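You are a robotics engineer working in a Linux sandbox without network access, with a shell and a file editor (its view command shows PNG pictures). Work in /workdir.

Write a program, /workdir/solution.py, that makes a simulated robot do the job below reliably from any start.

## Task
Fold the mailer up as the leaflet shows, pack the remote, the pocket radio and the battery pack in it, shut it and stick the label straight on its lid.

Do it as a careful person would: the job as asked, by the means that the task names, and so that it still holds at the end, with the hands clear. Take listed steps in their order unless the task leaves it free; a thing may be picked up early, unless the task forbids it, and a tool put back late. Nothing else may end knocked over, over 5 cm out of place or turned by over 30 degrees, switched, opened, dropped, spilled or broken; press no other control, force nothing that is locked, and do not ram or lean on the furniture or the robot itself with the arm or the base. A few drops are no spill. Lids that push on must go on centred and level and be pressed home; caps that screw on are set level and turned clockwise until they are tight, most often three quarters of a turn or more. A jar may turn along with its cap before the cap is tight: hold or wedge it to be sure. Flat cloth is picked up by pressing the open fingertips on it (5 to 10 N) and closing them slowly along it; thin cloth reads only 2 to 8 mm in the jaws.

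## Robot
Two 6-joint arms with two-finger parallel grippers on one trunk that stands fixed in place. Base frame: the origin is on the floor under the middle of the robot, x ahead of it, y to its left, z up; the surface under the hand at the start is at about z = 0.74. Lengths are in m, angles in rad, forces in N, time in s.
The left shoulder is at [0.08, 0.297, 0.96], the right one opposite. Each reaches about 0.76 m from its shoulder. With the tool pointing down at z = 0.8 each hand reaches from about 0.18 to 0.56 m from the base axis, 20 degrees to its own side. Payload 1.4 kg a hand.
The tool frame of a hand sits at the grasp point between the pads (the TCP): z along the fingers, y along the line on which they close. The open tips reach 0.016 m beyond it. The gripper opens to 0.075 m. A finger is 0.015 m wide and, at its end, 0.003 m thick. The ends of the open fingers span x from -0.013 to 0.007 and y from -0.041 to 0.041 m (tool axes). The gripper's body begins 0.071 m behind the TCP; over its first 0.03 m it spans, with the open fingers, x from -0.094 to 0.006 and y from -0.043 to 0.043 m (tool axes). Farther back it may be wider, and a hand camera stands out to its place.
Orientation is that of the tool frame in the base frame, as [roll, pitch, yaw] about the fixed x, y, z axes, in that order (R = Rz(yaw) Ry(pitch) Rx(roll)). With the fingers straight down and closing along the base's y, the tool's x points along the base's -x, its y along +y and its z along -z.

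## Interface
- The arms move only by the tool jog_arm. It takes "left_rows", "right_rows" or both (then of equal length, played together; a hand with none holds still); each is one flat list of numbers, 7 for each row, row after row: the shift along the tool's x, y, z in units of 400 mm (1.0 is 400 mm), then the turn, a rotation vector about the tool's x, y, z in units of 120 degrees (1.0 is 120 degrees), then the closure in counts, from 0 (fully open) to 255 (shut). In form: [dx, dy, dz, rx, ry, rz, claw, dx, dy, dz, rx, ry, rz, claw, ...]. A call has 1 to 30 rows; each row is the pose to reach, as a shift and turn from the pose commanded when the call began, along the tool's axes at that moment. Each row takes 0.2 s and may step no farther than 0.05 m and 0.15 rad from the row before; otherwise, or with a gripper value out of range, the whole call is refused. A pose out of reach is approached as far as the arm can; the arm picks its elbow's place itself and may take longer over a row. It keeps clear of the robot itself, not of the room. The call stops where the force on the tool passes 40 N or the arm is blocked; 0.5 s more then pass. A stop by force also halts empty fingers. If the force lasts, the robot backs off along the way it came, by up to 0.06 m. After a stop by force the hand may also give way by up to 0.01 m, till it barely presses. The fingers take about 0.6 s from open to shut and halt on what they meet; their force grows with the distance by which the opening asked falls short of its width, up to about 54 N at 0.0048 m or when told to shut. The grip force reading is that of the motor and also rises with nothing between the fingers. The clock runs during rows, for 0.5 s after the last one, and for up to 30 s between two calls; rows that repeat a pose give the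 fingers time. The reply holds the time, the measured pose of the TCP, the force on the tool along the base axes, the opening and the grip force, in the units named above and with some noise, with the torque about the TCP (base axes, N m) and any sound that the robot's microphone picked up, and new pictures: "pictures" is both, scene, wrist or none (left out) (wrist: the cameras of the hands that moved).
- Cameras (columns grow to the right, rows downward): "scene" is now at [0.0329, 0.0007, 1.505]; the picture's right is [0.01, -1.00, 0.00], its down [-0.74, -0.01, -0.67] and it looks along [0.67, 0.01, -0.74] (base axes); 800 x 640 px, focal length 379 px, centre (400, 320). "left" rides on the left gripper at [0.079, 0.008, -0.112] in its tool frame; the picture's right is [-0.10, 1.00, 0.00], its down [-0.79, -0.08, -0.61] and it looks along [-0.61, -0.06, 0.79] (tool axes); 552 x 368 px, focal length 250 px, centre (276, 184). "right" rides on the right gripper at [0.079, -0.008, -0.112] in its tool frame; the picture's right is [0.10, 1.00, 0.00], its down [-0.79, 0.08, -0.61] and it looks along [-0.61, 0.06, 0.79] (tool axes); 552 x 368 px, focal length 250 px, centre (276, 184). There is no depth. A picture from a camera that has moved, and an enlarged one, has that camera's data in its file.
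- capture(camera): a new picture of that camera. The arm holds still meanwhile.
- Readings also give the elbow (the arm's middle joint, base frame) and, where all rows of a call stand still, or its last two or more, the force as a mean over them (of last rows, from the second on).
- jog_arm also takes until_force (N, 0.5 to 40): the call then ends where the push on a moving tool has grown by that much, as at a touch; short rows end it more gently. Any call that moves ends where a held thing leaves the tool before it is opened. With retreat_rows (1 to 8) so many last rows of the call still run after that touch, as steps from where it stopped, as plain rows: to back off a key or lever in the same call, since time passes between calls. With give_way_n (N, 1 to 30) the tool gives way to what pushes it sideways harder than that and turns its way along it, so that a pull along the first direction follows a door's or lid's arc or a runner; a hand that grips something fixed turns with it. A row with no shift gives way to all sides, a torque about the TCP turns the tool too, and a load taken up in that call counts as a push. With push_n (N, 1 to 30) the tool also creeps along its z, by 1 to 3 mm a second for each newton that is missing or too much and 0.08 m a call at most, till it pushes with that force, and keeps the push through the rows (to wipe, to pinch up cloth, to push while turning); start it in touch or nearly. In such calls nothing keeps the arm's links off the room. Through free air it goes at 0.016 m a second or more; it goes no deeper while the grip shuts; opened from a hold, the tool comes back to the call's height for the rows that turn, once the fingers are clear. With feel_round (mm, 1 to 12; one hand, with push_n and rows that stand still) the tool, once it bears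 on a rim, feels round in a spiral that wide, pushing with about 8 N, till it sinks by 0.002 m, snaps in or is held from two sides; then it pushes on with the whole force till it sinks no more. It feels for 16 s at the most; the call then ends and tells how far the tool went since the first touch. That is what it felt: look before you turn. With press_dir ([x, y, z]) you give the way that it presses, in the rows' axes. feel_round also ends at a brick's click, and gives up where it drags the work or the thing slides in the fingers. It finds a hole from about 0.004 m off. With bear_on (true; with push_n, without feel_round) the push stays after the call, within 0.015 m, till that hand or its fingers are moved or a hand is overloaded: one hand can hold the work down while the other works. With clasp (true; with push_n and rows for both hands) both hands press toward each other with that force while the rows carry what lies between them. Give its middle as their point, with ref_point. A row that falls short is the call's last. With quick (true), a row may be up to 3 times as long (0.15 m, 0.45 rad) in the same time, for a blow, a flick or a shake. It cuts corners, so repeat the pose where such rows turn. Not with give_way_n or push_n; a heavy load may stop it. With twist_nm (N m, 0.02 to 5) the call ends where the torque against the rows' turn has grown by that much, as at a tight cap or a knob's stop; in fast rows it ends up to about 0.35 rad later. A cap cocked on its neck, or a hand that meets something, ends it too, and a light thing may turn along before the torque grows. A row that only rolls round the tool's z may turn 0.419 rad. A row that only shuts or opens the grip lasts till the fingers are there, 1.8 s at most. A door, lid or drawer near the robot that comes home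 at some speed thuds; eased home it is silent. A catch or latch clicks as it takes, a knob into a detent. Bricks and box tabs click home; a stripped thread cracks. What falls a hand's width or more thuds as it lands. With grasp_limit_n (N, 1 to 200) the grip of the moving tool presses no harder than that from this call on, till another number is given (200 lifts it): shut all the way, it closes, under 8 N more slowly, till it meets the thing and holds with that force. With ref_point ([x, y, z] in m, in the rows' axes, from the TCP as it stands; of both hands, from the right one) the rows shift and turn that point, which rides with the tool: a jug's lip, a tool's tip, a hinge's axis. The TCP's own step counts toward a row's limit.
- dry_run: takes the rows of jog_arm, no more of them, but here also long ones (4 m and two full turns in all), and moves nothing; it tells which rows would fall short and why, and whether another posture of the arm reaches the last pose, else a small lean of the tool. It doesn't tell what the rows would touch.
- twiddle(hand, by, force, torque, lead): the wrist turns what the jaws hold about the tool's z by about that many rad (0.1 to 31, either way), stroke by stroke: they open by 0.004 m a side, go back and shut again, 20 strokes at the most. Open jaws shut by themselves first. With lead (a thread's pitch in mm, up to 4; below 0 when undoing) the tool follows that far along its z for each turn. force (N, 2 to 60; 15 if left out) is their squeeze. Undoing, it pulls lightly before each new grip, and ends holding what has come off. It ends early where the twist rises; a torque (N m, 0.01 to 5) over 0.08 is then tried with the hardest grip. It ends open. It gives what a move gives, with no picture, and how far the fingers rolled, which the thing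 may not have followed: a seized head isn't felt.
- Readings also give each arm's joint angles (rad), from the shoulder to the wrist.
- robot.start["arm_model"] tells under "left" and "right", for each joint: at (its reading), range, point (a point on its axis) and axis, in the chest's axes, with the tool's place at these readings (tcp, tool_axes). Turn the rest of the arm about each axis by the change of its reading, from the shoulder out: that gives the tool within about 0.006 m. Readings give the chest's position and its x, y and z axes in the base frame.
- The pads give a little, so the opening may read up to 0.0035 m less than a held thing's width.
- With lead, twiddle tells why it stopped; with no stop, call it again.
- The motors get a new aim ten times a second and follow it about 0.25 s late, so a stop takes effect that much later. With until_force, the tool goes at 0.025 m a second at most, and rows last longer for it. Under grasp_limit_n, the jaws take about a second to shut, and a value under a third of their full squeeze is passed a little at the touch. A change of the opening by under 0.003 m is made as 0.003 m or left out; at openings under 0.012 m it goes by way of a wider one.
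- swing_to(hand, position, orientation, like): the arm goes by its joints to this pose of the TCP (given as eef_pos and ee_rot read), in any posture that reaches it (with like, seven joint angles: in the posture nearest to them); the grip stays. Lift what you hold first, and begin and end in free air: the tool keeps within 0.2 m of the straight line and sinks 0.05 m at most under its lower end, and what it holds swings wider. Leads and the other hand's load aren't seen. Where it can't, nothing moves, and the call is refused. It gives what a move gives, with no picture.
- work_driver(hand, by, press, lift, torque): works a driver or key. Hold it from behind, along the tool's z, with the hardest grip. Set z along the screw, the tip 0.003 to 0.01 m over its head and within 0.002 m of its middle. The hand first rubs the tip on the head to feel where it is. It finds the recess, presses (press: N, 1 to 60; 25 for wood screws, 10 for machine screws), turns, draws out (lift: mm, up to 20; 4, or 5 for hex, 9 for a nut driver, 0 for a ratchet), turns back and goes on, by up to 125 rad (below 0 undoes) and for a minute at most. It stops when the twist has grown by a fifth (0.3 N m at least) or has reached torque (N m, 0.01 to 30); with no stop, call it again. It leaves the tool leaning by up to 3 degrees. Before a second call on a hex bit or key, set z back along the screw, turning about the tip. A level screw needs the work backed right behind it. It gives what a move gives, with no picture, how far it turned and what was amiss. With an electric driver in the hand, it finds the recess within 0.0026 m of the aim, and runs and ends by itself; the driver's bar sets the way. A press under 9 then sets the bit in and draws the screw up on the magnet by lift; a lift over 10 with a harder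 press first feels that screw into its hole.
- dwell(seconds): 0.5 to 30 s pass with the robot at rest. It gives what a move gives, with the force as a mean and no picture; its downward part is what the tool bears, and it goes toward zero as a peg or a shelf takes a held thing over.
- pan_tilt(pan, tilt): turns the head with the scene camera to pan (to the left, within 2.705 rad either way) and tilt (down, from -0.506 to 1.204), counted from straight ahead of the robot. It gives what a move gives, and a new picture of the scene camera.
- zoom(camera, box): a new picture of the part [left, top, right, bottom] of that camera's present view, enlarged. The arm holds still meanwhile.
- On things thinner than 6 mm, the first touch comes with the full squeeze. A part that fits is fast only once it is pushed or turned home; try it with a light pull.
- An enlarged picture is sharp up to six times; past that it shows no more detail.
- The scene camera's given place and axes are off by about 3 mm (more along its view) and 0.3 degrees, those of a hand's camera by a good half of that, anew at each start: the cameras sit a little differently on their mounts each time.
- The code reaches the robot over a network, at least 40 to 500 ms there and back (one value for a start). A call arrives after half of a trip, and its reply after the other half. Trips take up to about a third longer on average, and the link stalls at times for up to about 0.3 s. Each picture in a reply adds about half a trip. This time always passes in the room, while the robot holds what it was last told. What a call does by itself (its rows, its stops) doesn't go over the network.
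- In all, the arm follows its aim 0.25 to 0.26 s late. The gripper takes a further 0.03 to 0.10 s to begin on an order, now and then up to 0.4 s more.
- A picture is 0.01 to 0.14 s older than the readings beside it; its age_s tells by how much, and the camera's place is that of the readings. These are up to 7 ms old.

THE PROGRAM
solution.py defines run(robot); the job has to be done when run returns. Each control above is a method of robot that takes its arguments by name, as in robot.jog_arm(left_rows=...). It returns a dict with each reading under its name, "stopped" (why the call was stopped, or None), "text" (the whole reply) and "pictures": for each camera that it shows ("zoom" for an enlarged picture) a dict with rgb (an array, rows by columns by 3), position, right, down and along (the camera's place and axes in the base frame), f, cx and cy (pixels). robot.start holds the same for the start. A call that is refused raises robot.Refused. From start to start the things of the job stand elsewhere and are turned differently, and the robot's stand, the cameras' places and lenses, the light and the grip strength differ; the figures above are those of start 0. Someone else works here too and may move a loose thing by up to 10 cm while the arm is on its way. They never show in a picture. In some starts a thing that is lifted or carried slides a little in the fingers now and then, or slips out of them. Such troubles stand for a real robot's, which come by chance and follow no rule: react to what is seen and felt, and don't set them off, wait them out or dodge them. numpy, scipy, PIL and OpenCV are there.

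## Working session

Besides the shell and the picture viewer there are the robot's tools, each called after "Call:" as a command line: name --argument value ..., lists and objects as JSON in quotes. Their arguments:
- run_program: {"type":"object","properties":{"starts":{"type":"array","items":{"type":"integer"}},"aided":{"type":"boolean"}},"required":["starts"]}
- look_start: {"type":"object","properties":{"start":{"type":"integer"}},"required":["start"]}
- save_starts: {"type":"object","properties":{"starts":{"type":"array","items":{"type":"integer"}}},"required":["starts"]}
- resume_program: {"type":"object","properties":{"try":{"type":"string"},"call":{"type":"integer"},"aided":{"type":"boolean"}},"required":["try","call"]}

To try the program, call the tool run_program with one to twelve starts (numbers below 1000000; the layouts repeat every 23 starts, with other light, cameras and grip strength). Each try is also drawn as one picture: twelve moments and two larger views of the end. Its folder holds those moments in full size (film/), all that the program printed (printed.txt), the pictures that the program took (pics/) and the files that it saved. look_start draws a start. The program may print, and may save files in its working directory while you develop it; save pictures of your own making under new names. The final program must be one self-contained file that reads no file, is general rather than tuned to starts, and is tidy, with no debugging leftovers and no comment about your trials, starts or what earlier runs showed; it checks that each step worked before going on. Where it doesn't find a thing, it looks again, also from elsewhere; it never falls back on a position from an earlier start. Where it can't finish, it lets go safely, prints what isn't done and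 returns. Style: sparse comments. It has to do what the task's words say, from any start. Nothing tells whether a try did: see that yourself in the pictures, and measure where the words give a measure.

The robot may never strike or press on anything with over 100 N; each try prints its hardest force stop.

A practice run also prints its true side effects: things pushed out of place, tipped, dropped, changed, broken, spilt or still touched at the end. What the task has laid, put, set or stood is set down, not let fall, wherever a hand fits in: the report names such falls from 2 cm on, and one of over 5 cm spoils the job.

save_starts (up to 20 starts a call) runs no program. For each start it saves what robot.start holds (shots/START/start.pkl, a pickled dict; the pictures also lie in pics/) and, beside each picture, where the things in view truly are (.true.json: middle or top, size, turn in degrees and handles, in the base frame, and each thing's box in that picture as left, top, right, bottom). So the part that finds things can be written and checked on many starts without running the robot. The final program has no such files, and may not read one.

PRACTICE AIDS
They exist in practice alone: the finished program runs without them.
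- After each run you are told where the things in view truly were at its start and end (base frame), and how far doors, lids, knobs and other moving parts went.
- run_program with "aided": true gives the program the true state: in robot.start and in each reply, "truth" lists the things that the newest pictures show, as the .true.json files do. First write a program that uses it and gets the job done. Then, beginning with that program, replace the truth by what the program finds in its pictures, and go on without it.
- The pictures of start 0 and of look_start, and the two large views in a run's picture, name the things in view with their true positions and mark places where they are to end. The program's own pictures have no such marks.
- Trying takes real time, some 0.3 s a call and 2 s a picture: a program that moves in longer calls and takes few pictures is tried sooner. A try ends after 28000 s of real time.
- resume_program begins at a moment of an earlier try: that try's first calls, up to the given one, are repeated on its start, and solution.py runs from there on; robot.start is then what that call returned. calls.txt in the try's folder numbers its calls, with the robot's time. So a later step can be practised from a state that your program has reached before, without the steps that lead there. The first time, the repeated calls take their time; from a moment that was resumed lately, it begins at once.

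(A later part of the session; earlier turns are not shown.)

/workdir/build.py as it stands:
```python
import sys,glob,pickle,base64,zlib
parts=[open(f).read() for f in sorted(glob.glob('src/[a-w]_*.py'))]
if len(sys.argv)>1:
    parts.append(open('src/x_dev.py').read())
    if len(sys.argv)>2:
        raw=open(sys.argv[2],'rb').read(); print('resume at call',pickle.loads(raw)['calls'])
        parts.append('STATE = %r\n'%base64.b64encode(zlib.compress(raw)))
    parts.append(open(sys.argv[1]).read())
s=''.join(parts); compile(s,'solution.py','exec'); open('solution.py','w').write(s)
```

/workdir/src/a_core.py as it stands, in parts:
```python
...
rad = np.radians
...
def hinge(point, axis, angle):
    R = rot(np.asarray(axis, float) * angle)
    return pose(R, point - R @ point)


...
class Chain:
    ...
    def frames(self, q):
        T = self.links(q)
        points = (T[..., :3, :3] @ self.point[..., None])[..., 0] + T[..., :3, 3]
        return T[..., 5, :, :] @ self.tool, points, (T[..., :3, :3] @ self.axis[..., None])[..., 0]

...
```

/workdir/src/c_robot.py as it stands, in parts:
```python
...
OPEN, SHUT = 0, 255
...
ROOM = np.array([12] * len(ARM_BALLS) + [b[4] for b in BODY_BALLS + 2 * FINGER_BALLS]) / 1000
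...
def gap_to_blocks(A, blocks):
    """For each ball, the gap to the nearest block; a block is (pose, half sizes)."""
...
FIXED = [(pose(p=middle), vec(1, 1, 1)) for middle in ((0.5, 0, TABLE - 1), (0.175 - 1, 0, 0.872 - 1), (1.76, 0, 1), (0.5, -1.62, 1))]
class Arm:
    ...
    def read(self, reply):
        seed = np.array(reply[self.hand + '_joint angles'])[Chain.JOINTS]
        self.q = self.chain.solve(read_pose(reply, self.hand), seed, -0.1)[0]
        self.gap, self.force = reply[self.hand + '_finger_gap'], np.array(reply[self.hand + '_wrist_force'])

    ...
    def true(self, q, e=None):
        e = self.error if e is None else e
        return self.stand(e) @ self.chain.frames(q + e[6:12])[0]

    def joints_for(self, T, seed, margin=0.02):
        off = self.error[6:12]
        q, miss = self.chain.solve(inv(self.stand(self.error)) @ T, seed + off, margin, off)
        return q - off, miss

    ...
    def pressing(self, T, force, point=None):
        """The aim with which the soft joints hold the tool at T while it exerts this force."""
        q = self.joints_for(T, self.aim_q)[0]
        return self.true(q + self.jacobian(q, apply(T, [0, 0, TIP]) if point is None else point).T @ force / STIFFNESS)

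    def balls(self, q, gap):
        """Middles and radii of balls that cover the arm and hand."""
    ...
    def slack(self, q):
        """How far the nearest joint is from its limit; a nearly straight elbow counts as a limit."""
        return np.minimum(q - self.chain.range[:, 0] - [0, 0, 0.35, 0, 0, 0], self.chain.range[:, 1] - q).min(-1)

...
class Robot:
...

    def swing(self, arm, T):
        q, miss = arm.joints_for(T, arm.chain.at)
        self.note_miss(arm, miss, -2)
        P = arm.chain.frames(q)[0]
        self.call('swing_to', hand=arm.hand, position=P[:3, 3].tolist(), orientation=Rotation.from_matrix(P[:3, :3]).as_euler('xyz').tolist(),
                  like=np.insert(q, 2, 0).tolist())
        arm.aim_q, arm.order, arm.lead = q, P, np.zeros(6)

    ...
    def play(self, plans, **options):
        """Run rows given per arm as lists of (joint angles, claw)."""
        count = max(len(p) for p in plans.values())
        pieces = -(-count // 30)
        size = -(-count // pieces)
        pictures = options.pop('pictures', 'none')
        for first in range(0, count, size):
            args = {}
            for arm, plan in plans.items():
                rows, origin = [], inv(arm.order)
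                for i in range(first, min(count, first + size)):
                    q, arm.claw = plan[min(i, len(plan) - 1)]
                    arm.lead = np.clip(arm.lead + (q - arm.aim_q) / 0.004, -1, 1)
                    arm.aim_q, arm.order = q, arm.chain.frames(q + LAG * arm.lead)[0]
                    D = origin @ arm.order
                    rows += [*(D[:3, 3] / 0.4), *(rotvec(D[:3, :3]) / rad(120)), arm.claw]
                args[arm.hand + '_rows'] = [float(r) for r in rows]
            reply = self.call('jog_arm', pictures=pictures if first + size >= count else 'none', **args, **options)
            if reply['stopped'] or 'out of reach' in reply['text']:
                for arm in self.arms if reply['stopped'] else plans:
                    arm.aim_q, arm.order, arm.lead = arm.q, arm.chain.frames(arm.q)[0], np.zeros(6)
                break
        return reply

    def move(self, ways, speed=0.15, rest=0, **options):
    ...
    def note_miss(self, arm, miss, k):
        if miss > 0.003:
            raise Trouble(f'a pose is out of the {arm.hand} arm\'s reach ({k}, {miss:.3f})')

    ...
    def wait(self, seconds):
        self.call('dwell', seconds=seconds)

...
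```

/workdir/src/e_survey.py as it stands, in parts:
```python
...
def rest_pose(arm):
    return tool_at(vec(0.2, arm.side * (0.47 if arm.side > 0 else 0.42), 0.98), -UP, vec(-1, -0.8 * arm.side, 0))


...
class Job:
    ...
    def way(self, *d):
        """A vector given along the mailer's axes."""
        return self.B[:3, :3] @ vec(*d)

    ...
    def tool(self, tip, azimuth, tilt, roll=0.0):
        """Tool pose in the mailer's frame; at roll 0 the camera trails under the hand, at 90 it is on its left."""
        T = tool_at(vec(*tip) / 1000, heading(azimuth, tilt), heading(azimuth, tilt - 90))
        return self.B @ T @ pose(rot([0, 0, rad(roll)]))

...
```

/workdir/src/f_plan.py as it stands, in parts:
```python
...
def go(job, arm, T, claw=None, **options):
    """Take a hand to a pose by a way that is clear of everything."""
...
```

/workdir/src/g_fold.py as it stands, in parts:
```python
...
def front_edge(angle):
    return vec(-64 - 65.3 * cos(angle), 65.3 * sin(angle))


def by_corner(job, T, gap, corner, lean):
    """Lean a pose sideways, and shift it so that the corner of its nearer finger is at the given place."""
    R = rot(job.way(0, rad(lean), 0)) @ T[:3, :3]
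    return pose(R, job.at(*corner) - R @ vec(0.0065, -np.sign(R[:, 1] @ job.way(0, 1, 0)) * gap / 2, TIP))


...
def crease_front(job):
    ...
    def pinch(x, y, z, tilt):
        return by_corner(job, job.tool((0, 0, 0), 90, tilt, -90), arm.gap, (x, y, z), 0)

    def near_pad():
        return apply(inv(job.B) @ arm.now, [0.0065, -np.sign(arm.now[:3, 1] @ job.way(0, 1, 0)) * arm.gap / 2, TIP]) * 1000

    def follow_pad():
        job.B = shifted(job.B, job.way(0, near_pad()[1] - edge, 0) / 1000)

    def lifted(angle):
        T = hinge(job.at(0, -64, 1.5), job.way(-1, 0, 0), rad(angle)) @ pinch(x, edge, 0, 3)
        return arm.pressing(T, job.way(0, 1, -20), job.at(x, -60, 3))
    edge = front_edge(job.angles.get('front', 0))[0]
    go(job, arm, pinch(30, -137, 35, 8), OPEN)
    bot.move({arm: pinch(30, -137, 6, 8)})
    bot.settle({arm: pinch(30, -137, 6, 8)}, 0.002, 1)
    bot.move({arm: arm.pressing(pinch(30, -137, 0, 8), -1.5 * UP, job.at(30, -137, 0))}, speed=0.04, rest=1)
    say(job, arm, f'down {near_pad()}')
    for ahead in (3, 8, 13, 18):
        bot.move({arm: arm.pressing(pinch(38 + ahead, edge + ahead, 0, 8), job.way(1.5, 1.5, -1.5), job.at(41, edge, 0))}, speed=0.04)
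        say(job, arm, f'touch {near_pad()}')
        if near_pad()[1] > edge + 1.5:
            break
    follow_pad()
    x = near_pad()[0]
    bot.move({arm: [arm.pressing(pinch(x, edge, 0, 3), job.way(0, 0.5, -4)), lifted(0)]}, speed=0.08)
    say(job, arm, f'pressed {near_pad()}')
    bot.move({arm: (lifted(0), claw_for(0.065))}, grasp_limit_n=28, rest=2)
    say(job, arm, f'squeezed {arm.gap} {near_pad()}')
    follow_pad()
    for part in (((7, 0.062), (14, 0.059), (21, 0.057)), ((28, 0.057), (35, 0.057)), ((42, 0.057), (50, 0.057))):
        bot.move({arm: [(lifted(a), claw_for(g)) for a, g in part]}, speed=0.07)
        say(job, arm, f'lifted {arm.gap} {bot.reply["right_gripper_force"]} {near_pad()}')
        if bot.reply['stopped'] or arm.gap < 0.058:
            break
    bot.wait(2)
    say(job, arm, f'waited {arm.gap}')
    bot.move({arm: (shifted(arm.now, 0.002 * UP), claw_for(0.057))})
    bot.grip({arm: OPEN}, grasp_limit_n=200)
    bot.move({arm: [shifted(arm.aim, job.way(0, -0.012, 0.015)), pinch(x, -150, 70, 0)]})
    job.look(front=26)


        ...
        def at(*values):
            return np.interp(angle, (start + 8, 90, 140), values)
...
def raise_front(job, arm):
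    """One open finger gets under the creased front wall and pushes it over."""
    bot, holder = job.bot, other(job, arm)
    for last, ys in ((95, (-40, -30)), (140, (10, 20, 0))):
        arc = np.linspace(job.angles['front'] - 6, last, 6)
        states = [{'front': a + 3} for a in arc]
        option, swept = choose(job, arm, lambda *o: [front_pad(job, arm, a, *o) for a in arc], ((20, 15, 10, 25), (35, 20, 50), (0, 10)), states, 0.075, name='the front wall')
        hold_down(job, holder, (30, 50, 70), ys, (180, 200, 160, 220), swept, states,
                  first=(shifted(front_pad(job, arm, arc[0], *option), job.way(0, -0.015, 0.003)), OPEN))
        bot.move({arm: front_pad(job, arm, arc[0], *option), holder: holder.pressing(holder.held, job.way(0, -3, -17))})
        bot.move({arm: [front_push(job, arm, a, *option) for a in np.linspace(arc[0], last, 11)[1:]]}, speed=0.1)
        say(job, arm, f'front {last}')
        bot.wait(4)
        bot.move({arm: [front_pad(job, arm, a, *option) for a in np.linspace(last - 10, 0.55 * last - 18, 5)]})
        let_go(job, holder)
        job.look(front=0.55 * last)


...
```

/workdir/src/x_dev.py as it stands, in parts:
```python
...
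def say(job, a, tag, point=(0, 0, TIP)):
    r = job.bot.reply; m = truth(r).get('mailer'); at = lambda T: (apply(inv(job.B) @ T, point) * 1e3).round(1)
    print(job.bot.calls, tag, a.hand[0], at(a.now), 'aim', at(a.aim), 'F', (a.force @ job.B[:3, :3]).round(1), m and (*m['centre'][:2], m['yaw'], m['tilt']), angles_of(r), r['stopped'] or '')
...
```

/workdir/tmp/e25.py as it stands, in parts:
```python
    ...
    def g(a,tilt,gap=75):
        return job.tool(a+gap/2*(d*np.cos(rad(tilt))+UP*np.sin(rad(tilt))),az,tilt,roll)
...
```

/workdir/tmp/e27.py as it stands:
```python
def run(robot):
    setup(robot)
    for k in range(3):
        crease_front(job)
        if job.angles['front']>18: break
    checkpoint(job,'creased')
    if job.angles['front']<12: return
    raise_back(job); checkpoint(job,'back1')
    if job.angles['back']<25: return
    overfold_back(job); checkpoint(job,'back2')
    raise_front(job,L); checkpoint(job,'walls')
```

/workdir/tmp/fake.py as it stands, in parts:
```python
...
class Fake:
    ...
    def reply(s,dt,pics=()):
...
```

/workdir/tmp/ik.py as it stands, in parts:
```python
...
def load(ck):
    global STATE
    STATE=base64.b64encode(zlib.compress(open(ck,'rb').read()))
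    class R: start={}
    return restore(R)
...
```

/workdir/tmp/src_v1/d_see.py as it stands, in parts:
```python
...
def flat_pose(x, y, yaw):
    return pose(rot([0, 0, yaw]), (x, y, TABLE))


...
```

```bash
cd /workdir; cat runs/031_start5/printed.txt | cut -c1-260 | head -70; cat tmp/lg3.py; cat tmp/ik.py
```

```text
36 down [  30.0351 -137.5088    0.2849] r [  23.4 -100.5    5.5] aim [  23.9 -101.3    3. ] F [-2.6  2.   1.4] (0.384, -0.041, -89.0, 0) {} 
37 touch [  43.3879 -123.14      0.5816] r [ 37.  -86.1   6.2] aim [ 42.6 -84.3   4.6] F [ 0.9 -1.5  1.8] (0.39, -0.043, -88.0, 0) {} 
38 pressed [  40.8845 -132.8333   -1.3626] r [ 34.3 -95.6  -0.3] aim [  43.9 -130.2  -29.7] F [-0.1  0.9 20.8] (0.39, -0.044, -87.0, 0) {} 
39 squeezed 0.067 [  41.599  -130.6393   -0.6468] r [ 34.9 -97.2  -0. ] aim [  43.9 -130.4  -29.7] F [ 1.3 -0.7 19.8] (0.391, -0.043, -87.0, 0) {} 
  ! 40 jog_arm ['right hand out of reach, approached as far as the arm can: row 1 (row 1: the arm would meet the other arm; short by 0.004 m and 0.035 rad)']
40 lifted 0.0635 10.0 [  41.5311 -127.7673    3.1328] r [ 34.9 -96.1   1.8] aim [ 34.9 -96.1   1.8] F [ 0.6 -2.3 18.8] (0.392, -0.043, -87.0, 0) {'front': 4} 
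  ! 41 jog_arm ['right hand out of reach, approached as far as the arm can: row 1 (row 1: the arm would meet the other arm; short by 0.008 m and 0.087 rad)']
41 lifted 0.0616 29.2 [  41.9621 -127.5688    3.5126] r [ 35.3 -96.8   2.1] aim [ 35.3 -96.8   2.1] F [ 1.7 -4.4 20.2] (0.392, -0.043, -87.0, 0) {'front': 5} 
  ! 42 jog_arm ['right hand out of reach, approached as far as the arm can: row 1 (row 1: the arm would meet the other arm; short by 0.008 m and 0.087 rad)']
42 lifted 0.0591 15.4 [  41.0211 -127.2561    4.098 ] r [ 34.3 -97.8   2.7] aim [ 34.3 -97.8   2.7] F [-0.4  1.3 18. ] (0.392, -0.043, -88.0, 0) {'front': 5} 
43 waited 0.0591 r [ 34.6 -97.6   2.6] aim [ 34.3 -97.8   2.7] F [ 0.7 -1.8 19.8] (0.392, -0.043, -88.0, 0) {'front': 5} 
47 LOOK 0 front {}
  ! 49 jog_arm ['stopped in row 1 (right hand): the force on the tool passed its limit at 40 N (the readings are from after the stop); the commanded pose is now the measured one']
51 down [  34.3249 -147.8516    0.1501] r [  28.  -110.4    3.7] aim [  23.9 -101.3    3. ] F [ 0.4 -1.8  4.7] (0.39, -0.045, -87.0, 0) {} 
52 touch [  40.4001 -140.1581    0.174 ] r [  33.8 -102.8    3.6] aim [ 42.2 -84.1   4.9] F [-4.5 -4.6  4.6] (0.39, -0.045, -87.0, 0) {} 
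53 touch [  48.4536 -128.3386    0.6277] r [ 42.  -91.    4.7] aim [ 47.2 -79.    5. ] F [ 1.8 -1.7  1.9] (0.391, -0.045, -87.0, 0) {} 
54 touch [  53.5546 -120.2418    0.3475] r [ 46.8 -83.    5.1] aim [ 52.2 -73.8   5.1] F [-1.4 -3.9  1. ] (0.398, -0.046, -86.0, 0) {} 
55 pressed [  50.679  -133.5143   -1.5315] r [ 44.1 -96.   -0.6] aim [  51.7 -132.4  -29.3] F [ 1.6 -1.  20.4] (0.398, -0.046, -86.0, 0) {} 
56 squeezed 0.0664 [  50.8897 -131.0227   -0.9112] r [ 44.3 -97.9  -0.1] aim [  51.7 -132.4  -29.3] F [-0.6  0.3 20.4] (0.399, -0.046, -86.0, 0) {} 
  ! 57 jog_arm ['right hand out of reach, approached as far as the arm can: row 2 (row 2: the arm would meet the other arm; short by 0.013 m and 0.07 rad)']
57 lifted 0.0602 7.7 [  50.3271 -127.1089    6.594 ] r [ 43.7 -97.2   4. ] aim [ 43.7 -97.2   4. ] F [ 1.2 -1.4 18. ] (0.401, -0.046, -86.0, 0) {'front': 7} 
  ! 58 jog_arm ['right hand out of reach, approached as far as the arm can: row 1 (row 1: the arm would meet the other arm; short by 0.01 m and 0.087 rad)']
58 lifted 0.0602 16.3 [  50.3312 -127.0087    6.5941] r [ 43.7 -97.1   4. ] aim [ 43.7 -97.1   4. ] F [-0.8 -1.9 19.6] (0.401, -0.046, -86.0, 0) {'front': 7} 
  ! 59 jog_arm ['right hand out of reach, approached as far as the arm can: row 1 (row 1: the arm would meet the other arm; short by 0.01 m and 0.087 rad)']
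59 lifted 0.0602 16.8 [  50.3312 -127.0087    6.5941] r [ 43.7 -97.1   4. ] aim [ 43.7 -97.1   4. ] F [-0.1 -2.5 18.4] (0.401, -0.046, -86.0, 0) {'front': 7} 
60 waited 0.0599 r [ 43.7 -97.1   4. ] aim [ 43.7 -97.1   4. ] F [ 0.2 -1.9 18.8] (0.401, -0.046, -86.0, 0) {'front': 7} 
64 LOOK 1 front {}
68 down [  36.0062 -163.2611   -1.2691] r [  29.7 -125.8   -0.1] aim [  23.8 -101.7    2.9] F [-2.   1.  20.5] (0.398, -0.047, -86.0, 0) {} 
69 touch [  40.4974 -157.5202   -1.4579] r [  33.7 -120.3   -0.3] aim [ 41.9 -84.2   5. ] F [-2.8 -9.9 22.3] (0.401, -0.047, -86.0, 0) {} 
70 touch [  42.3327 -152.2814   -1.625 ] r [  35.4 -115.3   -0.3] aim [ 46.9 -79.2   5. ] F [ -4.6 -10.1  23.9] (0.406, -0.047, -85.0, 0) {} 
71 touch [  44.8102 -146.8666   -1.5507] r [  37.7 -109.7   -0.3] aim [ 52.  -74.2   5.1] F [-4.1 -9.8 22.7] (0.412, -0.049, -85.0, 0) {} 
72 touch [  46.5932 -141.42     -1.6696] r [  39.4 -104.3   -0.3] aim [ 57.  -68.8   5.3] F [ -5.5 -11.5  24.5] (0.417, -0.049, -85.0, 0) {} 
73 pressed [  43.1828 -138.4302   -5.9758] r [  36.2 -101.1   -5.6] aim [  44.5 -131.7  -27.9] F [ 3.4 -1.  36.4] (0.417, -0.049, -85.0, 0) {} 
74 squeezed 0.0656 [  43.0308 -131.7772   -6.0856] r [ 36.1 -99.1  -5.6] aim [  44.5 -131.5  -27.9] F [ 2.   1.  36.7] (0.415, -0.05, -85.0, 0) {} 
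  ! 75 jog_arm ['right hand out of reach, approached as far as the arm can: row 2 (row 2: the arm would meet the other arm; short by 0.003 m and 0.017 rad)']
75 lifted 0.0586 0.0 [  44.3417 -120.6878    4.3917] r [ 37.3 -91.9  -0.1] aim [ 37.3 -91.9  -0.1] F [ 0.7 -1.2 32.7] (0.414, -0.05, -85.0, 0) {} 
  ! 76 jog_arm ['right hand out of reach, approached as far as the arm can: row 1 (row 1: the arm would meet the other arm; short by 0.006 m and 0.07 rad)']
76 lifted 0.0586 0.1 [  43.7451 -121.0902    5.2565] r [ 36.5 -92.4   0.4] aim [ 36.5 -92.4   0.4] F [-0.6  1.4 33.7] (0.414, -0.05, -85.0, 0) {} 
  ! 77 jog_arm ['right hand out of reach, approached as far as the arm can: row 1 (row 1: the arm would meet the other arm; short by 0.011 m and 0.087 rad)']
77 lifted 0.0586 0.1 [  43.7451 -121.0902    5.2565] r [ 36.5 -92.4   0.4] aim [ 36.5 -92.4   0.4] F [ 0.2  0.1 32.9] (0.414, -0.05, -85.0, 0) {} 
78 waited 0.0586 r [ 36.5 -92.4   0.4] aim [ 36.5 -92.4   0.4] F [ 0.7  0.  33.6] (0.414, -0.05, -85.0, 0) {} 
82 LOOK 2 front {}
CHECKPOINT creased call 82 clock None
import sys,pickle
exec(open('tmp/ik.py').read())
run=sys.argv[1]; log=pickle.load(open(run+'/log.pkl','rb')); job=load(sys.argv[2])
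for e in log:
    if len(sys.argv)>3 and not int(sys.argv[3])<=e['n']<=int(sys.argv[4]): continue
    T={t['name'].replace('mailer ',''):t for t in e['truth'] or []}; m=T.get('mailer')
    tips=[(apply(inv(job.B)@a.true(e[a.hand]['q']),[0,0,TIP])*1e3).round(0) for a in job.bot.arms]
    print(e['n'],e['name'][:4],'%.0f'%e['clock'],*tips,m and (m['centre'][:2],m['yaw'],m['tilt']),{n[:14]:t['now'] for n,t in T.items() if abs(t.get('now',0))>2},e['stopped'] or '')
import glob,pickle,zlib,base64
for f in sorted(glob.glob('src/[a-x]_*.py')): exec(open(f).read())
def load(ck):
    global STATE
    STATE=base64.b64encode(zlib.compress(open(ck,'rb').read()))
    class R: start={}
    return restore(R)
def chk(job,arm,T,tag=''):
    q,m=arm.joints_for(T,arm.chain.at); r=arm.chain.range
    print(tag,arm.hand,q.round(2),'miss %.3f'%m,'margin %.2f'%np.minimum(q-r[:,0],r[:,1]-q).min(),'cam',(apply(inv(job.B)@T,[.085,0,-.12])*1e3).round(0))
```

```bash
cd /workdir; cat runs/030_start5/printed.txt | cut -c1-260 | head -50; cat tmp/e26.py; ls runs/030_start5 runs/031_start5
```

```text
36 shut l [-150.8   -4.     1.6] aim [-153.4  -15.7  -22.4] F [ 0.3 -1.3 13.6] (0.384, -0.041, -89.0, 0) {} 
36 shut r [148.2  -3.3   1.6] aim [148.3 -22.  -18.3] F [-0.2  3.1 12. ] (0.384, -0.041, -89.0, 0) {} 
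37 slid l [-107.9   -5.7    1.9] aim [-78.6 -11.2 -21.5] F [-6.7 -2.5  9.2] (0.386, -0.074, -88.0, 0) {} 
37 slid r [192.1  -1.7   2.1] aim [215.6 -29.2 -14.7] F [-6.2  1.3  9.8] (0.386, -0.074, -88.0, 0) {} 
41 open l [-152.1   -1.3    2.1] aim [-152.5   -7.4  -10.9] F [-4.  -6.3  7.6] (0.386, -0.074, -88.0, 0) {} 
41 open r [148.2  -3.9   2.7] aim [147.9 -11.2  -7.7] F [ 1.1 -0.3  8.4] (0.386, -0.074, -88.0, 0) {} 
42 slid l [-189.8    1.2    2.8] aim [-208.9  -10.7   -9.9] F [5.6 2.4 5.4] (0.387, -0.042, -88.0, 0) {} 
42 slid r [107.8   0.2   2. ] aim [92.8 -7.7 -8. ] F [ 6.4 -6.2  8.6] (0.387, -0.042, -88.0, 0) {} 
46 inplane l [-152.9   -2.7    4.6] aim [-160.   -10.8  -10.4] F [-0.9 -0.8  8.7] (0.387, -0.042, -88.0, 0) {} 
46 inplane r [151.4  -3.3   4.7] aim [155.7 -13.2  -8.1] F [-0.9 -1.3  6.6] (0.387, -0.042, -88.0, 0) {} 
47 slid l [-115.1    0.3    4.7] aim [-105.1   -8.8   -6.6] F [-5.4 -2.5  7.1] (0.392, -0.072, -88.0, 0) {} 
47 slid r [188.9   0.1   5.2] aim [208.3 -13.2  -9.3] F [-2.7  1.3  4.8] (0.392, -0.072, -88.0, 0) {} 
51 side l [-153.    -1.6    2.3] aim [-162.5   -5.8  -14.4] F [0.7 4.1 6.6] (0.392, -0.073, -88.0, 0) {} 
51 side r [150.5  -3.1   3.1] aim [157.2  -6.4  -9.8] F [-0.  -0.5  7.2] (0.392, -0.073, -88.0, 0) {} 
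52 slid l [-190.2    0.4    2.4] aim [-214.3   -6.5  -17.5] F [4.2 3.5 3.3] (0.392, -0.04, -88.0, 0) {} 
52 slid r [110.9  -2.4   3.5] aim [105.6  -7.4  -6.4] F [4.6 2.3 4.6] (0.392, -0.04, -88.0, 0) {} 
56 half l [-150.1   -2.9    2.3] aim [-151.1   -5.1   -5.8] F [0.4 1.9 5.2] (0.392, -0.04, -88.0, 0) {} 
56 half r [150.4  -3.1   2.5] aim [149.3  -7.4  -4.8] F [0.3 1.  6.2] (0.392, -0.04, -88.0, 0) {} 
57 slid l [-109.2   -2.4    2.2] aim [-99.5  -3.6  -5.7] F [-6.3 -4.3  2.8] (0.395, -0.072, -88.0, 0) {} 
57 slid r [187.9   0.8   3.2] aim [198.6  -9.6  -3.8] F [-4.2  3.6  4.9] (0.395, -0.072, -88.0, 0) {} 
61 shut l [-150.9   -2.1    2.2] aim [-151.2   -3.8   -4.2] F [-1.  -1.9  3.8] (0.395, -0.072, -88.0, 0) {} 
61 shut r [149.9  -3.4   2.8] aim [149.   -5.7  -2.7] F [ 0.9 -1.7  4.3] (0.395, -0.072, -88.0, 0) {} 
62 slid l [-191.2    0.9    3. ] aim [-199.5   -5.3   -3.9] F [3.4 3.4 1.7] (0.397, -0.044, -89.0, 0) {} 
62 slid r [109.7  -1.9   2.8] aim [101.4  -3.9  -2.9] F [ 2.6 -2.4  2.4] (0.397, -0.044, -89.0, 0) {} 
slide {'left': array([-0.14 , -0.06 ,  0.003]), 'right': array([ 0.2  , -0.02 ,  0.003])} 3 [ 0.39 -0.04] -90.0
66 down l [-140.8  -62.9    2.4] aim [-142.9  -63.    -7.7] F [0.3 0.1 7.4] (0.397, -0.043, -89.0, 0) {} 
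66 down r [200.6 -23.    2.9] aim [200.2 -26.1  -6.2] F [-0.3  1.3  7.2] (0.397, -0.043, -89.0, 0) {} 
67 slid l [-142.8  -66.8    2.7] aim [-154.4  -84.1   -8.8] F [2.  4.5 4.2] (0.393, -0.043, -89.0, 0) {} 
   lag [-0.0242  0.6412  0.2737]
67 slid r [197.7 -30.8   3.1] aim [196.6 -58.2  -6.4] F [0.2 8.  4. ] (0.393, -0.043, -89.0, 0) {} 
   lag [-3.3717  0.2841 -0.1263]
69 LOOK 0  {}
CHECKPOINT placed call 69 clock None
  choose the front wall left [20, 97, 42] room 10 slack 0.41
73 down [  30.5433 -138.7678   -0.0927] r [  25.2 -101.7    6. ] aim [  27.8 -103.2    2.7] F [ 1.6 -1.2  4.7] (0.393, -0.043, -89.0, 0) {} 
74 touch [  35.4241 -134.0039   -0.3049] r [ 30.3 -96.6   5.2] aim [ 45.9 -85.2   3.7] F [-5.  -3.1  4. ] (0.393, -0.043, -89.0, 0) {} 
75 touch [  37.8872 -131.0051   -0.2169] r [ 32.6 -93.6   5.1] aim [ 49.9 -80.9   3.8] F [-3.4 -2.9  5.2] (0.393, -0.043, -89.0, 0) {} 
76 touch [  51.0064 -116.403     0.1328] r [ 45.8 -79.4   6.6] aim [ 53.9 -76.7   4. ] F [ 0.5 -2.6  5.4] (0.405, -0.044, -88.0, 0) {} 
77 pressed [  44.7179 -128.2813   -1.1676] r [ 38.8 -91.    1.8] aim [  58.  -118.9  -25.8] F [ 0.3 -0.2 20.9] (0.41, -0.044, -87.0, 0) {} 
78 squeezed 0.0678 [  45.101  -127.7056   -1.3671] r [ 39.1 -93.8   0.8] aim [  55.9 -127.2  -27. ] F [ 3.  -1.2 19.3] (0.41, -0.044, -87.0, 0) {} 
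79 lifted 0.0608 [  47.1096 -121.637    19.582 ] r [ 39.7 -92.5  11.8] aim [ 42.  -95.5 -19.2] F [ 2.2 -6.4 17.7] (0.41, -0.044, -87.0, 0) {'front': 19} 
80 taken 0.0605 l [-103.8  -76.3   24.4] aim [-93.3 -43.5  53.1] F [ 0.5 -4.1 -9.5] (0.415, -0.047, -90.0, 0) {'front': 18} 
81 opened l [-97.  -52.6  42.7] aim [-93.3 -43.5  53.1] F [ 1.1 -0.7 -4.1] (0.418, -0.048, -92.0, 0) {'front': 4} 
82 stroke l [-93.4 -23.5  85.3] aim [-93.8 -24.3  83.7] F [-1.7 -5.5  0.1] (0.418, -0.048, -92.0, 0) {'front': 4} 
82 holder r [ 37.9 -96.9   7.4] aim [  48.9 -111.   -21.8] F [ 0.7 -1.9 19. ] (0.418, -0.048, -92.0, 0) {'front': 4} 
86 LOOK 1 front {'front': 4}
CHECKPOINT creased call 86 clock None
def run(robot):
    setup(robot)
    slide_blank(job,flat_pose(WORK_X,-0.04,WORK_YAW)); checkpoint(job,'placed')
    crease_front(job); checkpoint(job,'creased')
    if job.angles['front']<12: return
    raise_back(job); checkpoint(job,'back1')
    if job.angles['back']<25: return
    overfold_back(job); checkpoint(job,'back2')
    raise_front(job,L); checkpoint(job,'walls')
runs/030_start5:
calls.txt
ck_creased.pkl
ck_placed.pkl
film
film.png
log.pkl
pics
printed.txt
sheet.png
snap0.pkl
snap1.pkl
solution.py

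runs/031_start5:
calls.txt
ck_creased.pkl
film
film.png
log.pkl
pics
printed.txt
sheet.png
snap0.pkl
snap1.pkl
snap2.pkl
solution.py
```

```bash
cd /workdir; python3 - <<'E'
s=open('src/c_robot.py').read()
s=s.replace("""            if reply['stopped'] or 'out of reach' in reply['text']:
                for arm in self.arms if reply['stopped'] else plans:
                    arm.aim_q, arm.order, arm.lead = arm.q, arm.chain.frames(arm.q)[0], np.zeros(6)
                break
        return reply
""","""            short = [a for a in plans if a.hand + ' hand out of reach' in reply['text']]
            for arm in self.arms if reply['stopped'] else short:
                if reply['stopped']:
                    arm.aim_q, arm.order, arm.lead = arm.q, arm.chain.frames(arm.q)[0], np.zeros(6)
                else:
                    self.swing(arm, arm.q)
            if reply['stopped'] or short:
                break
        return reply
""")
s=s.replace("""    def swing(self, arm, T):
        q, miss = arm.joints_for(T, arm.chain.at)
        self.note_miss(arm, miss, -2)
        P =""","""    def swing(self, arm, q):
        P =""")
open('src/c_robot.py','w').write(s)
s=open('src/g_fold.py').read()
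s=s.replace("""    edge = front_edge(job.angles.get('front', 0))[0]
    go(job, arm, pinch(30, -137, 35, 8), OPEN)
""","""    edge = front_edge(job.angles.get('front', 0))[0]
    go(job, job.left, rest_pose(job.left))
    go(job, arm, pinch(30, -137, 35, 8), OPEN)
""")
open('src/g_fold.py','w').write(s)
E
grep -n "swing(" src/*.py; python3 build.py tmp/e27.py runs/029_start5/ck_placed.pkl; python3 tmp/fake.py 2>&1 | grep -E "<<<|FAKE|Error|Trouble|choose|sim time|go "
```

```text
src/c_robot.py:205:    def swing(self, arm, q):
src/c_robot.py:257:                    self.swing(arm, arm.q)
resume at call 33
   call 35 rows 14 zbody L 271 R 60  jmargin L 0.09 R 0.91 clear [331.  -4.] <<<<<<
  choose the lid left [20, 0.4] room -2 slack 0.60
  choose a place to hold the mailer right [0, 25, 140, 45, -60] room 16 slack 0.58
  choose the lid left [0, -20] room -1 slack 0.40
  choose a place to hold the mailer right [205, 10, 180, 35, 0] room 21 slack 0.39
  choose the front wall left [10, 35, 0] room 9 slack 0.64
  choose a place to hold the mailer right [70, -30, 160, 35, 60] room -4 slack 0.65
   call 70 rows 5 zbody L 39 R -8  jmargin L 0.84 R 0.61 clear [20. -2.] <<<<<<
   call 71 rows 1 zbody L 36 R -9  jmargin L 0.84 R 0.59 clear [ 20. -15.] <<<<<<
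   call 72 rows 12 zbody L 48 R -9  jmargin L 0.70 R 0.59 clear [ 20. -15.] <<<<<<
   call 74 rows 6 zbody L 49 R -9  jmargin L 0.65 R 0.59 clear [ 21. -15.] <<<<<<
  choose the front wall left [20, 35, 0] room 11 slack 0.80
  choose a place to hold the mailer right [70, 10, 160, 45, 0] room -9 slack 0.61
   call 84 rows 5 zbody L 70 R -9  jmargin L 0.85 R 0.56 clear [ 1. 36.] <<<<<<
sim time 124.49999999999997
```

Call:
resume_program --try "029_start5" --call 33 --aided true

```text
start 5: the program crashed; ended at 103 s after 11 calls; force stops 1, the hardest at 40 N; side effects: parcel front is still touched; picture: runs/032_start5/film.png
truly, at the start (base frame, m): mailer middle [0.365, -0.052, 0.741], turned -82.0 degrees; remote middle [0.586, 0.256, 0.748], turned 99.0 degrees; mailer inside top [0.369, -0.051, 0.743], turned -82.0 degrees; pocket radio middle [0.322, 0.414, 0.749], turned 83.0 degrees; battery pack middle [0.488, 0.218, 0.748], turned -44.0 degrees; label middle [0.594, -0.294, 0.815], turned -107.0 degrees; mailer front wall middle [0.27, -0.065, 0.741], turned to 0.0 degrees (shut 90.0, open 0.0); mailer right front ear middle [0.289, -0.192, 0.741], turned to -0.0 degrees (shut 90.0, open 0.0); mailer right outer wall middle [0.384, -0.186, 0.741], turned to 0.0 degrees (shut 90.0, open 0.0); mailer back wall middle [0.461, -0.038, 0.741], turned to -0.0 degrees (shut 90.0, open 0.0); mailer right wall top middle [0.389, -0.222, 0.741], turned to 0.0 degrees (shut 90.0, open 0.0); mailer left front ear middle [0.253, 0.062, 0.741], turned to -0.0 degrees (shut 90.0, open 0.0); mailer left outer wall middle [0.346, 0.083, 0.741], turned to 0.0 degrees (shut 90.0, open 0.0); mailer right back ear middle [0.477, -0.166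, 0.741], turned to 0.0 degrees (shut 90.0, open 0.0); mailer right inner wall middle [0.394, -0.257, 0.741], turned to 0.0 degrees (shut 90.0, open 0.0); mailer left wall top middle [0.341, 0.119, 0.741], turned to 0.0 degrees (shut 90.0, open 0.0)
truly, at the end (base frame, m): mailer middle [0.394, -0.042, 0.742], turned -88.0 degrees; remote middle [0.586, 0.256, 0.748], turned 99.0 degrees; mailer inside top [0.398, -0.042, 0.743], turned -88.0 degrees; pocket radio middle [0.322, 0.414, 0.749], turned 83.0 degrees; battery pack middle [0.488, 0.218, 0.748], turned -44.0 degrees; label middle [0.594, -0.294, 0.815], turned -107.0 degrees; mailer front wall middle [0.299, -0.045, 0.751], turned to 16.6 degrees (shut 90.0, open 0.0); mailer right front ear middle [0.304, -0.173, 0.75], turned to -0.0 degrees (shut 90.0, open 0.0); mailer right outer wall middle [0.398, -0.178, 0.742], turned to 0.4 degrees (shut 90.0, open 0.0); mailer left front ear middle [0.296, 0.084, 0.751], turned to 0.8 degrees (shut 90.0, open 0.0); mailer right wall top middle [0.399, -0.214, 0.742], turned to -0.2 degrees (shut 90.0, open 0.0); mailer back wall middle [0.491, -0.039, 0.742], turned to -0.1 degrees (shut 90.0, open 0.0); mailer left outer wall middle [0.39, 0.094, 0.742], turned to 0.1 degrees (shut 90.0, open 0.0); mailer right inner wall middle [0.4, -0.249, 0.742], turned to 0.1 degrees (shut 90.0, open 0.0); mailer right back ear middle [0.493, -0.168, 0.742], turned to 0.0 degrees (shut 90.0, open 0.0); mailer left wall top middle [0.389, 0.13, 0.742], turned to 0.6 degrees (shut 90.0, open 0.0)
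truly, parts that move: mailer front wall turns from 90 (shut) to 0 (open) degrees: 0 at the start, 0 to 33.9 on the way, 16.6 at the end; mailer right front ear turns from 90 (shut) to 0 (open) degrees: -0 at the start, -0 to -0 on the way, -0 at the end; mailer right outer wall turns from 90 (shut) to 0 (open) degrees: 0 at the start, 0 to 0.6 on the way, 0.4 at the end; mailer back wall turns from 90 (shut) to 0 (open) degrees: -0 at the start, -0.1 to -0 on the way, -0.1 at the end; mailer right wall top turns from 90 (shut) to 0 (open) degrees: 0 at the start, -0.2 to 0 on the way, -0.2 at the end; mailer left front ear turns from 90 (shut) to 0 (open) degrees: -0 at the start, -0 to 0.8 on the way, 0.8 at the end; mailer left outer wall turns from 90 (shut) to 0 (open) degrees: 0 at the start, 0 to 0.2 on the way, 0.1 at the end; mailer right back ear turns from 90 (shut) to 0 (open) degrees: 0 at the start, 0 to 0 on the way, 0 at the end
37 down [  29.7647 -137.6152    0.386 ] r [  23.2 -100.6    5.6] aim [  23.9 -101.3    3. ] F [ 0.1 -0.4  4.2] (0.384, -0.041, -89.0, 0) {} 
38 touch [  43.7438 -123.5938    0.6499] r [ 37.1 -86.6   6.1] aim [ 42.6 -84.3   4.6] F [-5.5  3.5  0.5] (0.389, -0.043, -88.0, 0) {} 
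39 pressed [  41.6119 -132.8006   -1.3486] r [ 35.  -95.6  -0.3] aim [  44.2 -130.2  -29.6] F [ 0.3  0.9 19.9] (0.389, -0.043, -88.0, 0) {} 
40 squeezed 0.0667 [  41.8659 -130.7877   -0.8951] r [ 35.1 -97.5  -0.1] aim [  44.2 -130.4  -29.6] F [-0.1 -1.2 20.7] (0.39, -0.043, -88.0, 0) {} 
41 lifted 0.0605 23.4 [  41.8503 -122.8365   20.7224] r [ 35.1 -94.1  11.5] aim [  34.6 -101.7  -23. ] F [ 0.4 -4.6 17.7] (0.392, -0.042, -88.0, 0) {'front': 20} 
42 lifted 0.0602 21.8 [  41.8712 -115.5299   34.7002] r [ 35.1 -89.9  19. ] aim [ 30.7 -82.1 -26.7] F [ 2.2 -4.6 18.2] (0.392, -0.042, -88.0, 0) {'front': 34} 
  ! 43 jog_arm ['stopped in row 6 (right hand): the force on the tool passed its limit at 40 N (the readings are from after the stop); the commanded pose is now the measured one']
43 lifted 0.0632 0.1 [  39.3802 -110.3354   49.3376] r [ 33.2 -87.1  27.9] aim [ 33.2 -87.1  27.9] F [ 5.2 -6.6  9.5] (0.393, -0.042, -88.0, 0) {'front': 17} stopped in row 6 (right hand): the force on the tool passed its limit at 40 N (the readings are from after the stop); the commanded pose is now the measured one
44 waited 0.0597 r [ 33.5 -85.8  27.4] aim [ 33.2 -87.1  27.9] F [ 1.3 -2.1  1.6] (0.394, -0.042, -88.0, 0) {'front': 17} 
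Traceback (most recent call last):
  File "solution.py", line 1383, in run
    crease_front(job)
    ~~~~~~~~~~~~^^^^^
  File "solution.py", line 1094, in crease_front
    bot.move({arm: (shifted(arm.now, 0.002 * UP), claw_for(0.057))})
    ~~~~~~~~^^^^^^^^^^^^^^^^^^^^^^^^^^^^^^^^^^^^^^^^^^^^^^^^^^^^^^^^
  File "solution.py", line 489, in move
    self.note_miss(arm, miss, k)
    ~~~~~~~~~~~~~~^^^^^^^^^^^^^^
  File "solution.py", line 495, in note_miss
    raise Trouble(f'a pose is out of the {arm.hand} arm\'s reach ({k}, {miss:.3f})')
<run_path>.Trouble: a pose is out of the right arm's reach (0, 0.014)
```

```bash
cd /workdir; python3 - <<'E'
import pickle,numpy as np
exec(open('tmp/ik.py').read())
job=load('runs/029_start5/ck_placed.pkl'); R=job.right
log=pickle.load(open('runs/032_start5/log.pkl','rb'))
print(R.chain.range.T)
for e in log[-6:]:
    q=e['right']['q']; b=R.balls(q,0.06); g=gap_to_blocks(b,FIXED[1:2]); i=g.argmin()
    print(e['n'],q.round(2),e['right']['aim_q'].round(2),e['right']['F'],g.min().round(3),i,b[i].round(3), R.true(q)[:3,2].round(2))
E
```

```text
[[-2.5831 -1.5359  0.0349 -1.5359  0.0349 -2.0595]
 [ 3.0194  2.0595  3.0543  1.5359  3.1067  2.0595]]
39 [ 0.88  0.6   2.    0.48  1.6  -0.76] [ 0.89  0.68  2.03  0.47  1.5  -0.75] [ 0.9 -0.3 19.9] 0.061 52 [ 0.249 -0.004  0.823  0.013] [ 0.02  0.03 -1.  ]
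40 [ 0.89  0.6   2.    0.49  1.6  -0.76] [ 0.89  0.68  2.03  0.47  1.5  -0.75] [-1.2  0.1 20.7] 0.059 52 [ 0.247 -0.005  0.823  0.013] [ 0.02  0.03 -1.  ]
41 [ 0.77  0.78  1.65  0.91  1.39 -0.9 ] [ 0.77  0.86  1.67  0.83  1.34 -0.94] [-4.6 -0.5 17.7] 0.09 49 [ 0.276 -0.024  0.825  0.011] [-0.31  0.   -0.95]
42 [ 0.7   0.98  1.34  1.24  1.26 -1.03] [ 0.7   1.05  1.37  1.1   1.26 -1.09] [-4.6 -2.3 18.2] 0.099 39 [ 0.277 -0.075  0.779  0.004] [-0.52  0.   -0.85]
43 [ 0.66  1.19  1.01  1.56  1.19 -1.11] [ 0.65  1.36  0.87  1.29  1.2  -1.28] [-6.5 -5.3  9.5] 0.106 39 [ 0.284 -0.072  0.792  0.004] [-0.68 -0.   -0.73]
44 [ 0.66  1.18  1.01  1.56  1.19 -1.11] [ 0.66  1.19  1.01  1.56  1.19 -1.11] [-2.1 -1.3  1.6] 0.107 39 [ 0.285 -0.072  0.792  0.004] [-0.68 -0.   -0.74]
```

View /workdir/runs/032_start5/film.png

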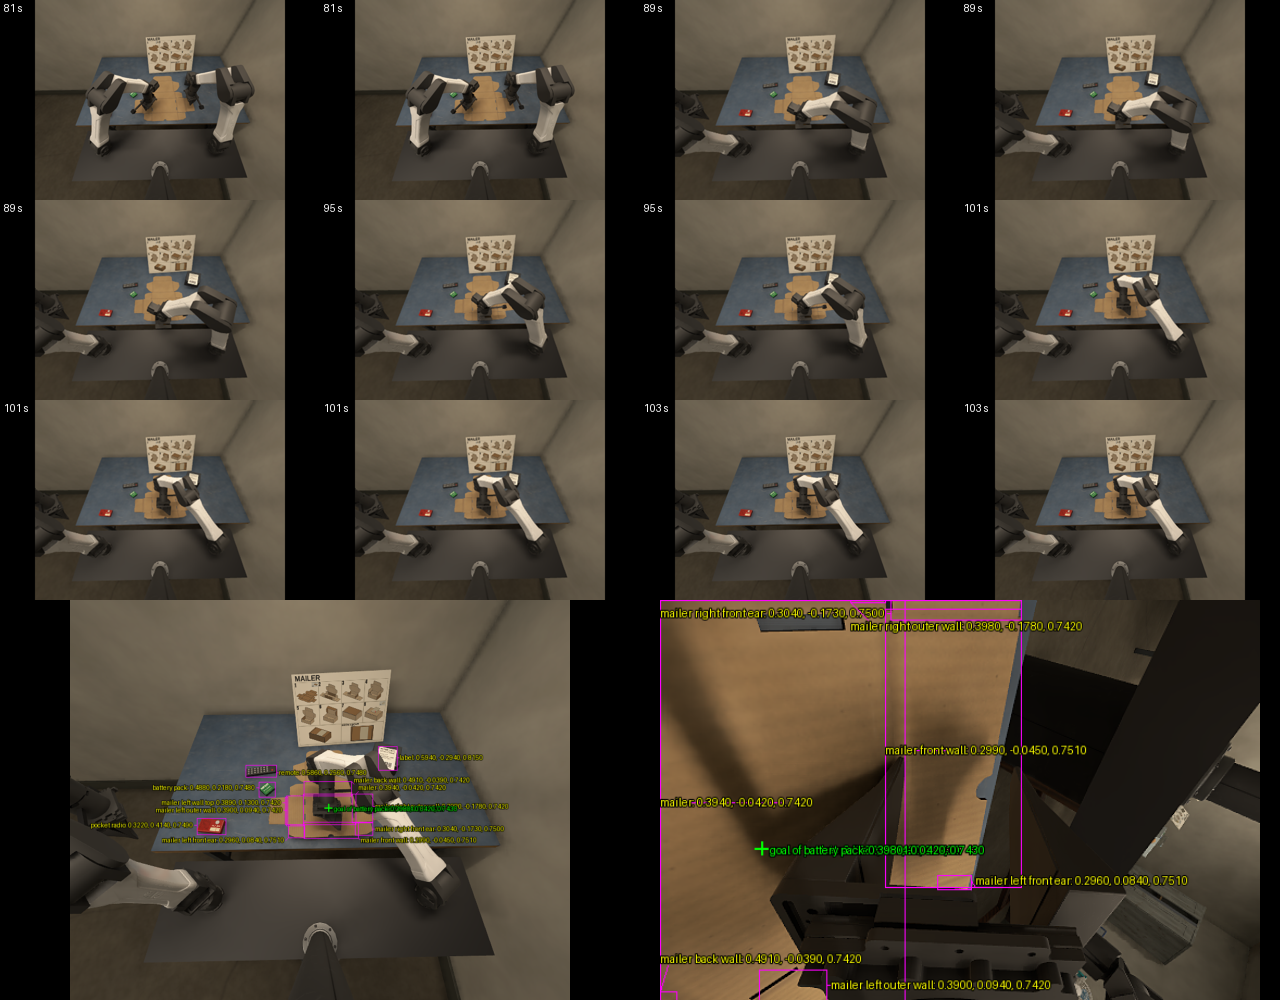

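```bash
cd /workdir; cat > tmp/t15.py <<'E'
exec(open('tmp/ik.py').read())
job=load('runs/029_start5/ck_placed.pkl'); R=job.right
for cy in (-0.04,0.0,0.06,0.12):
  job.B=flat_pose(0.39,cy,-np.pi/2)
  for lean in (0,12,20,28):
    out=[]
    for a in (-5,0,20,35,42,50,58):
        T=hinge(job.at(0,-64,1.5),job.way(-1,0,0),rad(a))@by_corner(job,job.tool((0,0,0),90,3,-90),0.062,(40,-129,0),lean)
        q,m=R.joints_for(T,R.chain.at); b=R.balls(q,0.075)
        out.append('%.2f/%.0f/%.0f'%(R.slack(q),m*1e3,1e3*gap_to_blocks(b,FIXED[1:2]).min()))
    print(cy,lean,*out, (gap_to_blocks(b,FIXED[:1])-ROOM).min().round(3))
E
python3 tmp/t15.py
```

```text
-0.04 0 0.99/0/41 1.04/0/47 0.63/0/79 0.28/0/89 0.10/0/94 0.02/57/128 0.03/201/123 -0.014
-0.04 12 0.79/0/39 0.86/0/47 0.82/0/79 0.46/0/89 0.27/0/95 0.04/0/102 0.02/98/136 -0.019
-0.04 20 0.67/0/39 0.75/0/47 0.95/0/79 0.57/0/89 0.38/0/95 0.15/0/103 0.02/40/129 -0.006
-0.04 28 0.56/0/38 0.64/0/47 0.99/0/78 0.69/0/89 0.50/0/95 0.27/0/103 0.02/1/112 0.009
0.0 0 1.05/0/41 0.96/0/47 0.57/0/79 0.20/0/89 0.02/7/97 -0.23/150/83 -0.33/153/77 -0.012
0.0 12 0.94/0/39 1.01/0/47 0.79/0/79 0.42/0/89 0.23/0/95 0.02/16/109 -0.02/100/105 -0.02
0.0 20 0.80/0/39 0.87/0/47 0.94/0/79 0.57/0/89 0.37/0/95 0.13/0/103 0.02/63/136 -0.01
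0.0 28 0.68/0/38 0.75/0/47 1.02/0/78 0.72/0/89 0.52/0/95 0.28/0/103 0.02/3/112 0.008
0.06 0 0.90/0/41 0.82/0/47 0.42/0/79 0.02/13/94 0.07/101/108 0.14/133/105 0.08/167/101 -0.005
0.06 12 1.19/0/39 1.11/0/47 0.71/0/79 0.33/0/89 0.10/0/95 -0.27/65/74 -0.33/113/72 -0.009
0.06 20 1.03/0/39 1.10/0/47 0.89/0/79 0.52/0/89 0.32/0/95 0.03/0/103 -0.18/49/84 -0.019
0.06 28 0.89/0/38 0.95/0/47 1.04/0/78 0.73/0/89 0.53/0/95 0.27/0/103 0.02/21/120 0.002
0.12 0 0.71/0/41 0.62/0/47 0.12/0/79 0.07/73/91 0.07/91/91 0.07/113/91 0.07/137/90 -0.008
0.12 12 1.06/0/39 0.97/0/47 0.57/0/79 0.08/0/89 0.14/55/98 0.10/84/98 0.07/114/94 -0.003
0.12 20 1.28/0/39 1.19/0/47 0.80/0/79 0.42/0/89 0.16/0/95 0.13/47/97 0.17/80/105 -0.003
0.12 28 1.13/0/38 1.19/0/47 1.03/0/78 0.68/0/89 0.48/0/95 0.18/0/103 -0.33/31/65 -0.005
```

```bash
cd /workdir; python3 - <<'E'
s=open('src/g_fold.py').read()
s=s.replace("""        return by_corner(job, job.tool((0, 0, 0), 90, tilt, -90), arm.gap, (x, y, z), 0)
""","""        return by_corner(job, job.tool((0, 0, 0), 90, tilt, -90), arm.gap, (x, y, z), 22)
""")
s=s.replace("""    def lifted(angle):
        T = hinge(job.at(0, -64, 1.5), job.way(-1, 0, 0), rad(angle)) @ pinch(x, edge, 0, 3)
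        return arm.pressing(T, job.way(0, 1, -20), job.at(x, -60, 3))
""","""    def turned(angle):
        return hinge(job.at(0, -64, 1.5), job.way(-1, 0, 0), rad(angle - first)) @ pinch(x, edge, height, 3)

    def lifted(angle):
        return arm.pressing(turned(angle), job.way(0, 1, -20), job.at(x, -60, 3))
""")
s=s.replace("""    edge = front_edge(job.angles.get('front', 0))[0]
""","""    first, height = 0, 0
    edge = front_edge(job.angles.get('front', 0))[0]
""")
s=s.replace("""    for part in (((7, 0.062), (14, 0.059), (21, 0.057)), ((28, 0.057), (35, 0.057)), ((42, 0.057), (50, 0.057))):
""","""    last = next(a for a in range(48, 0, -2) if arm.slack(arm.joints_for(turned(a), arm.q, -0.3)[0]) > 0.12)
    for part in (((7, 0.062), (14, 0.059), (21, 0.057)), ((28, 0.057), (35, 0.057)), (((35 + last) / 2, 0.057), (last, 0.057))):
""")
s=s.replace("bot.wait(2)\n    say(job, arm, f'waited","bot.wait(4)\n    say(job, arm, f'waited")
open('src/g_fold.py','w').write(s)
E
python3 build.py tmp/e27.py runs/029_start5/ck_placed.pkl; python3 tmp/fake.py 2>&1 | grep -E "<<<|FAKE|Error|Trouble|choose|sim time|go |lifted"|cut -c1-150
```

```text
resume at call 33
   call 35 rows 14 zbody L 271 R 58  jmargin L 0.09 R 0.58 clear [384.  -3.] <<<<<<
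   call 41 rows 8 zbody L 271 R -0  jmargin L 0.09 R 0.58 clear [418.  -9.] <<<<<<
41 lifted 0.057 0 [  76.8543 -135.7434   -1.1086] r [  71.9 -108.1   -9.3] aim [  72.1 -108.7   -8.7] F [0. 0. 0.] None {} 
   call 45 rows 5 zbody L 271 R 19  jmargin L 0.09 R 0.62 clear [394.  -5.] <<<<<<
  choose the lid left [35, 0.4] room -2 slack 0.54
  choose a place to hold the mailer right [0, 25, 140, 45, -60] room 16 slack 0.52
54 lifted l [-90.8  20.6 171.7] aim [-90.9  21.6 171.2] F [0. 0. 0.] None {} 
  choose the lid left [0, -20] room -1 slack 0.50
  choose a place to hold the mailer right [205, 10, 180, 35, 0] room 21 slack 0.39
  choose the front wall left [10, 20, 0] room -5 slack 0.62
  choose a place to hold the mailer right [70, -30, 160, 35, 60] room -9 slack 0.57
   call 70 rows 17 zbody L 39 R 47  jmargin L 0.78 R 0.58 clear [ 11. -12.] <<<<<<
   call 71 rows 5 zbody L 39 R -6  jmargin L 0.81 R 0.53 clear [  6. -18.] <<<<<<
   call 72 rows 1 zbody L 36 R -7  jmargin L 0.81 R 0.52 clear [  6. -31.] <<<<<<
   call 73 rows 12 zbody L 48 R -7  jmargin L 0.67 R 0.52 clear [  5. -31.] <<<<<<
   call 75 rows 6 zbody L 49 R -7  jmargin L 0.63 R 0.52 clear [  6. -31.] <<<<<<
   call 76 rows 4 zbody L 49 R 7  jmargin L 0.77 R 0.54 clear [  5. -14.] <<<<<<
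  choose the front wall left [10, 35, 0] room 9 slack 0.66
  choose a place to hold the mailer right [70, 0, 160, 45, 60] room -8 slack 0.60
   call 81 rows 1 zbody L 61 R -20  jmargin L 0.77 R 0.54 clear [ 50. -10.] <<<<<<
   call 82 rows 12 zbody L 54 R -20  jmargin L 0.71 R 0.54 clear [ 51. -10.] <<<<<<
   call 84 rows 5 zbody L 70 R -20  jmargin L 0.65 R 0.54 clear [ 51. -10.] <<<<<<
sim time 127.89999999999998
```

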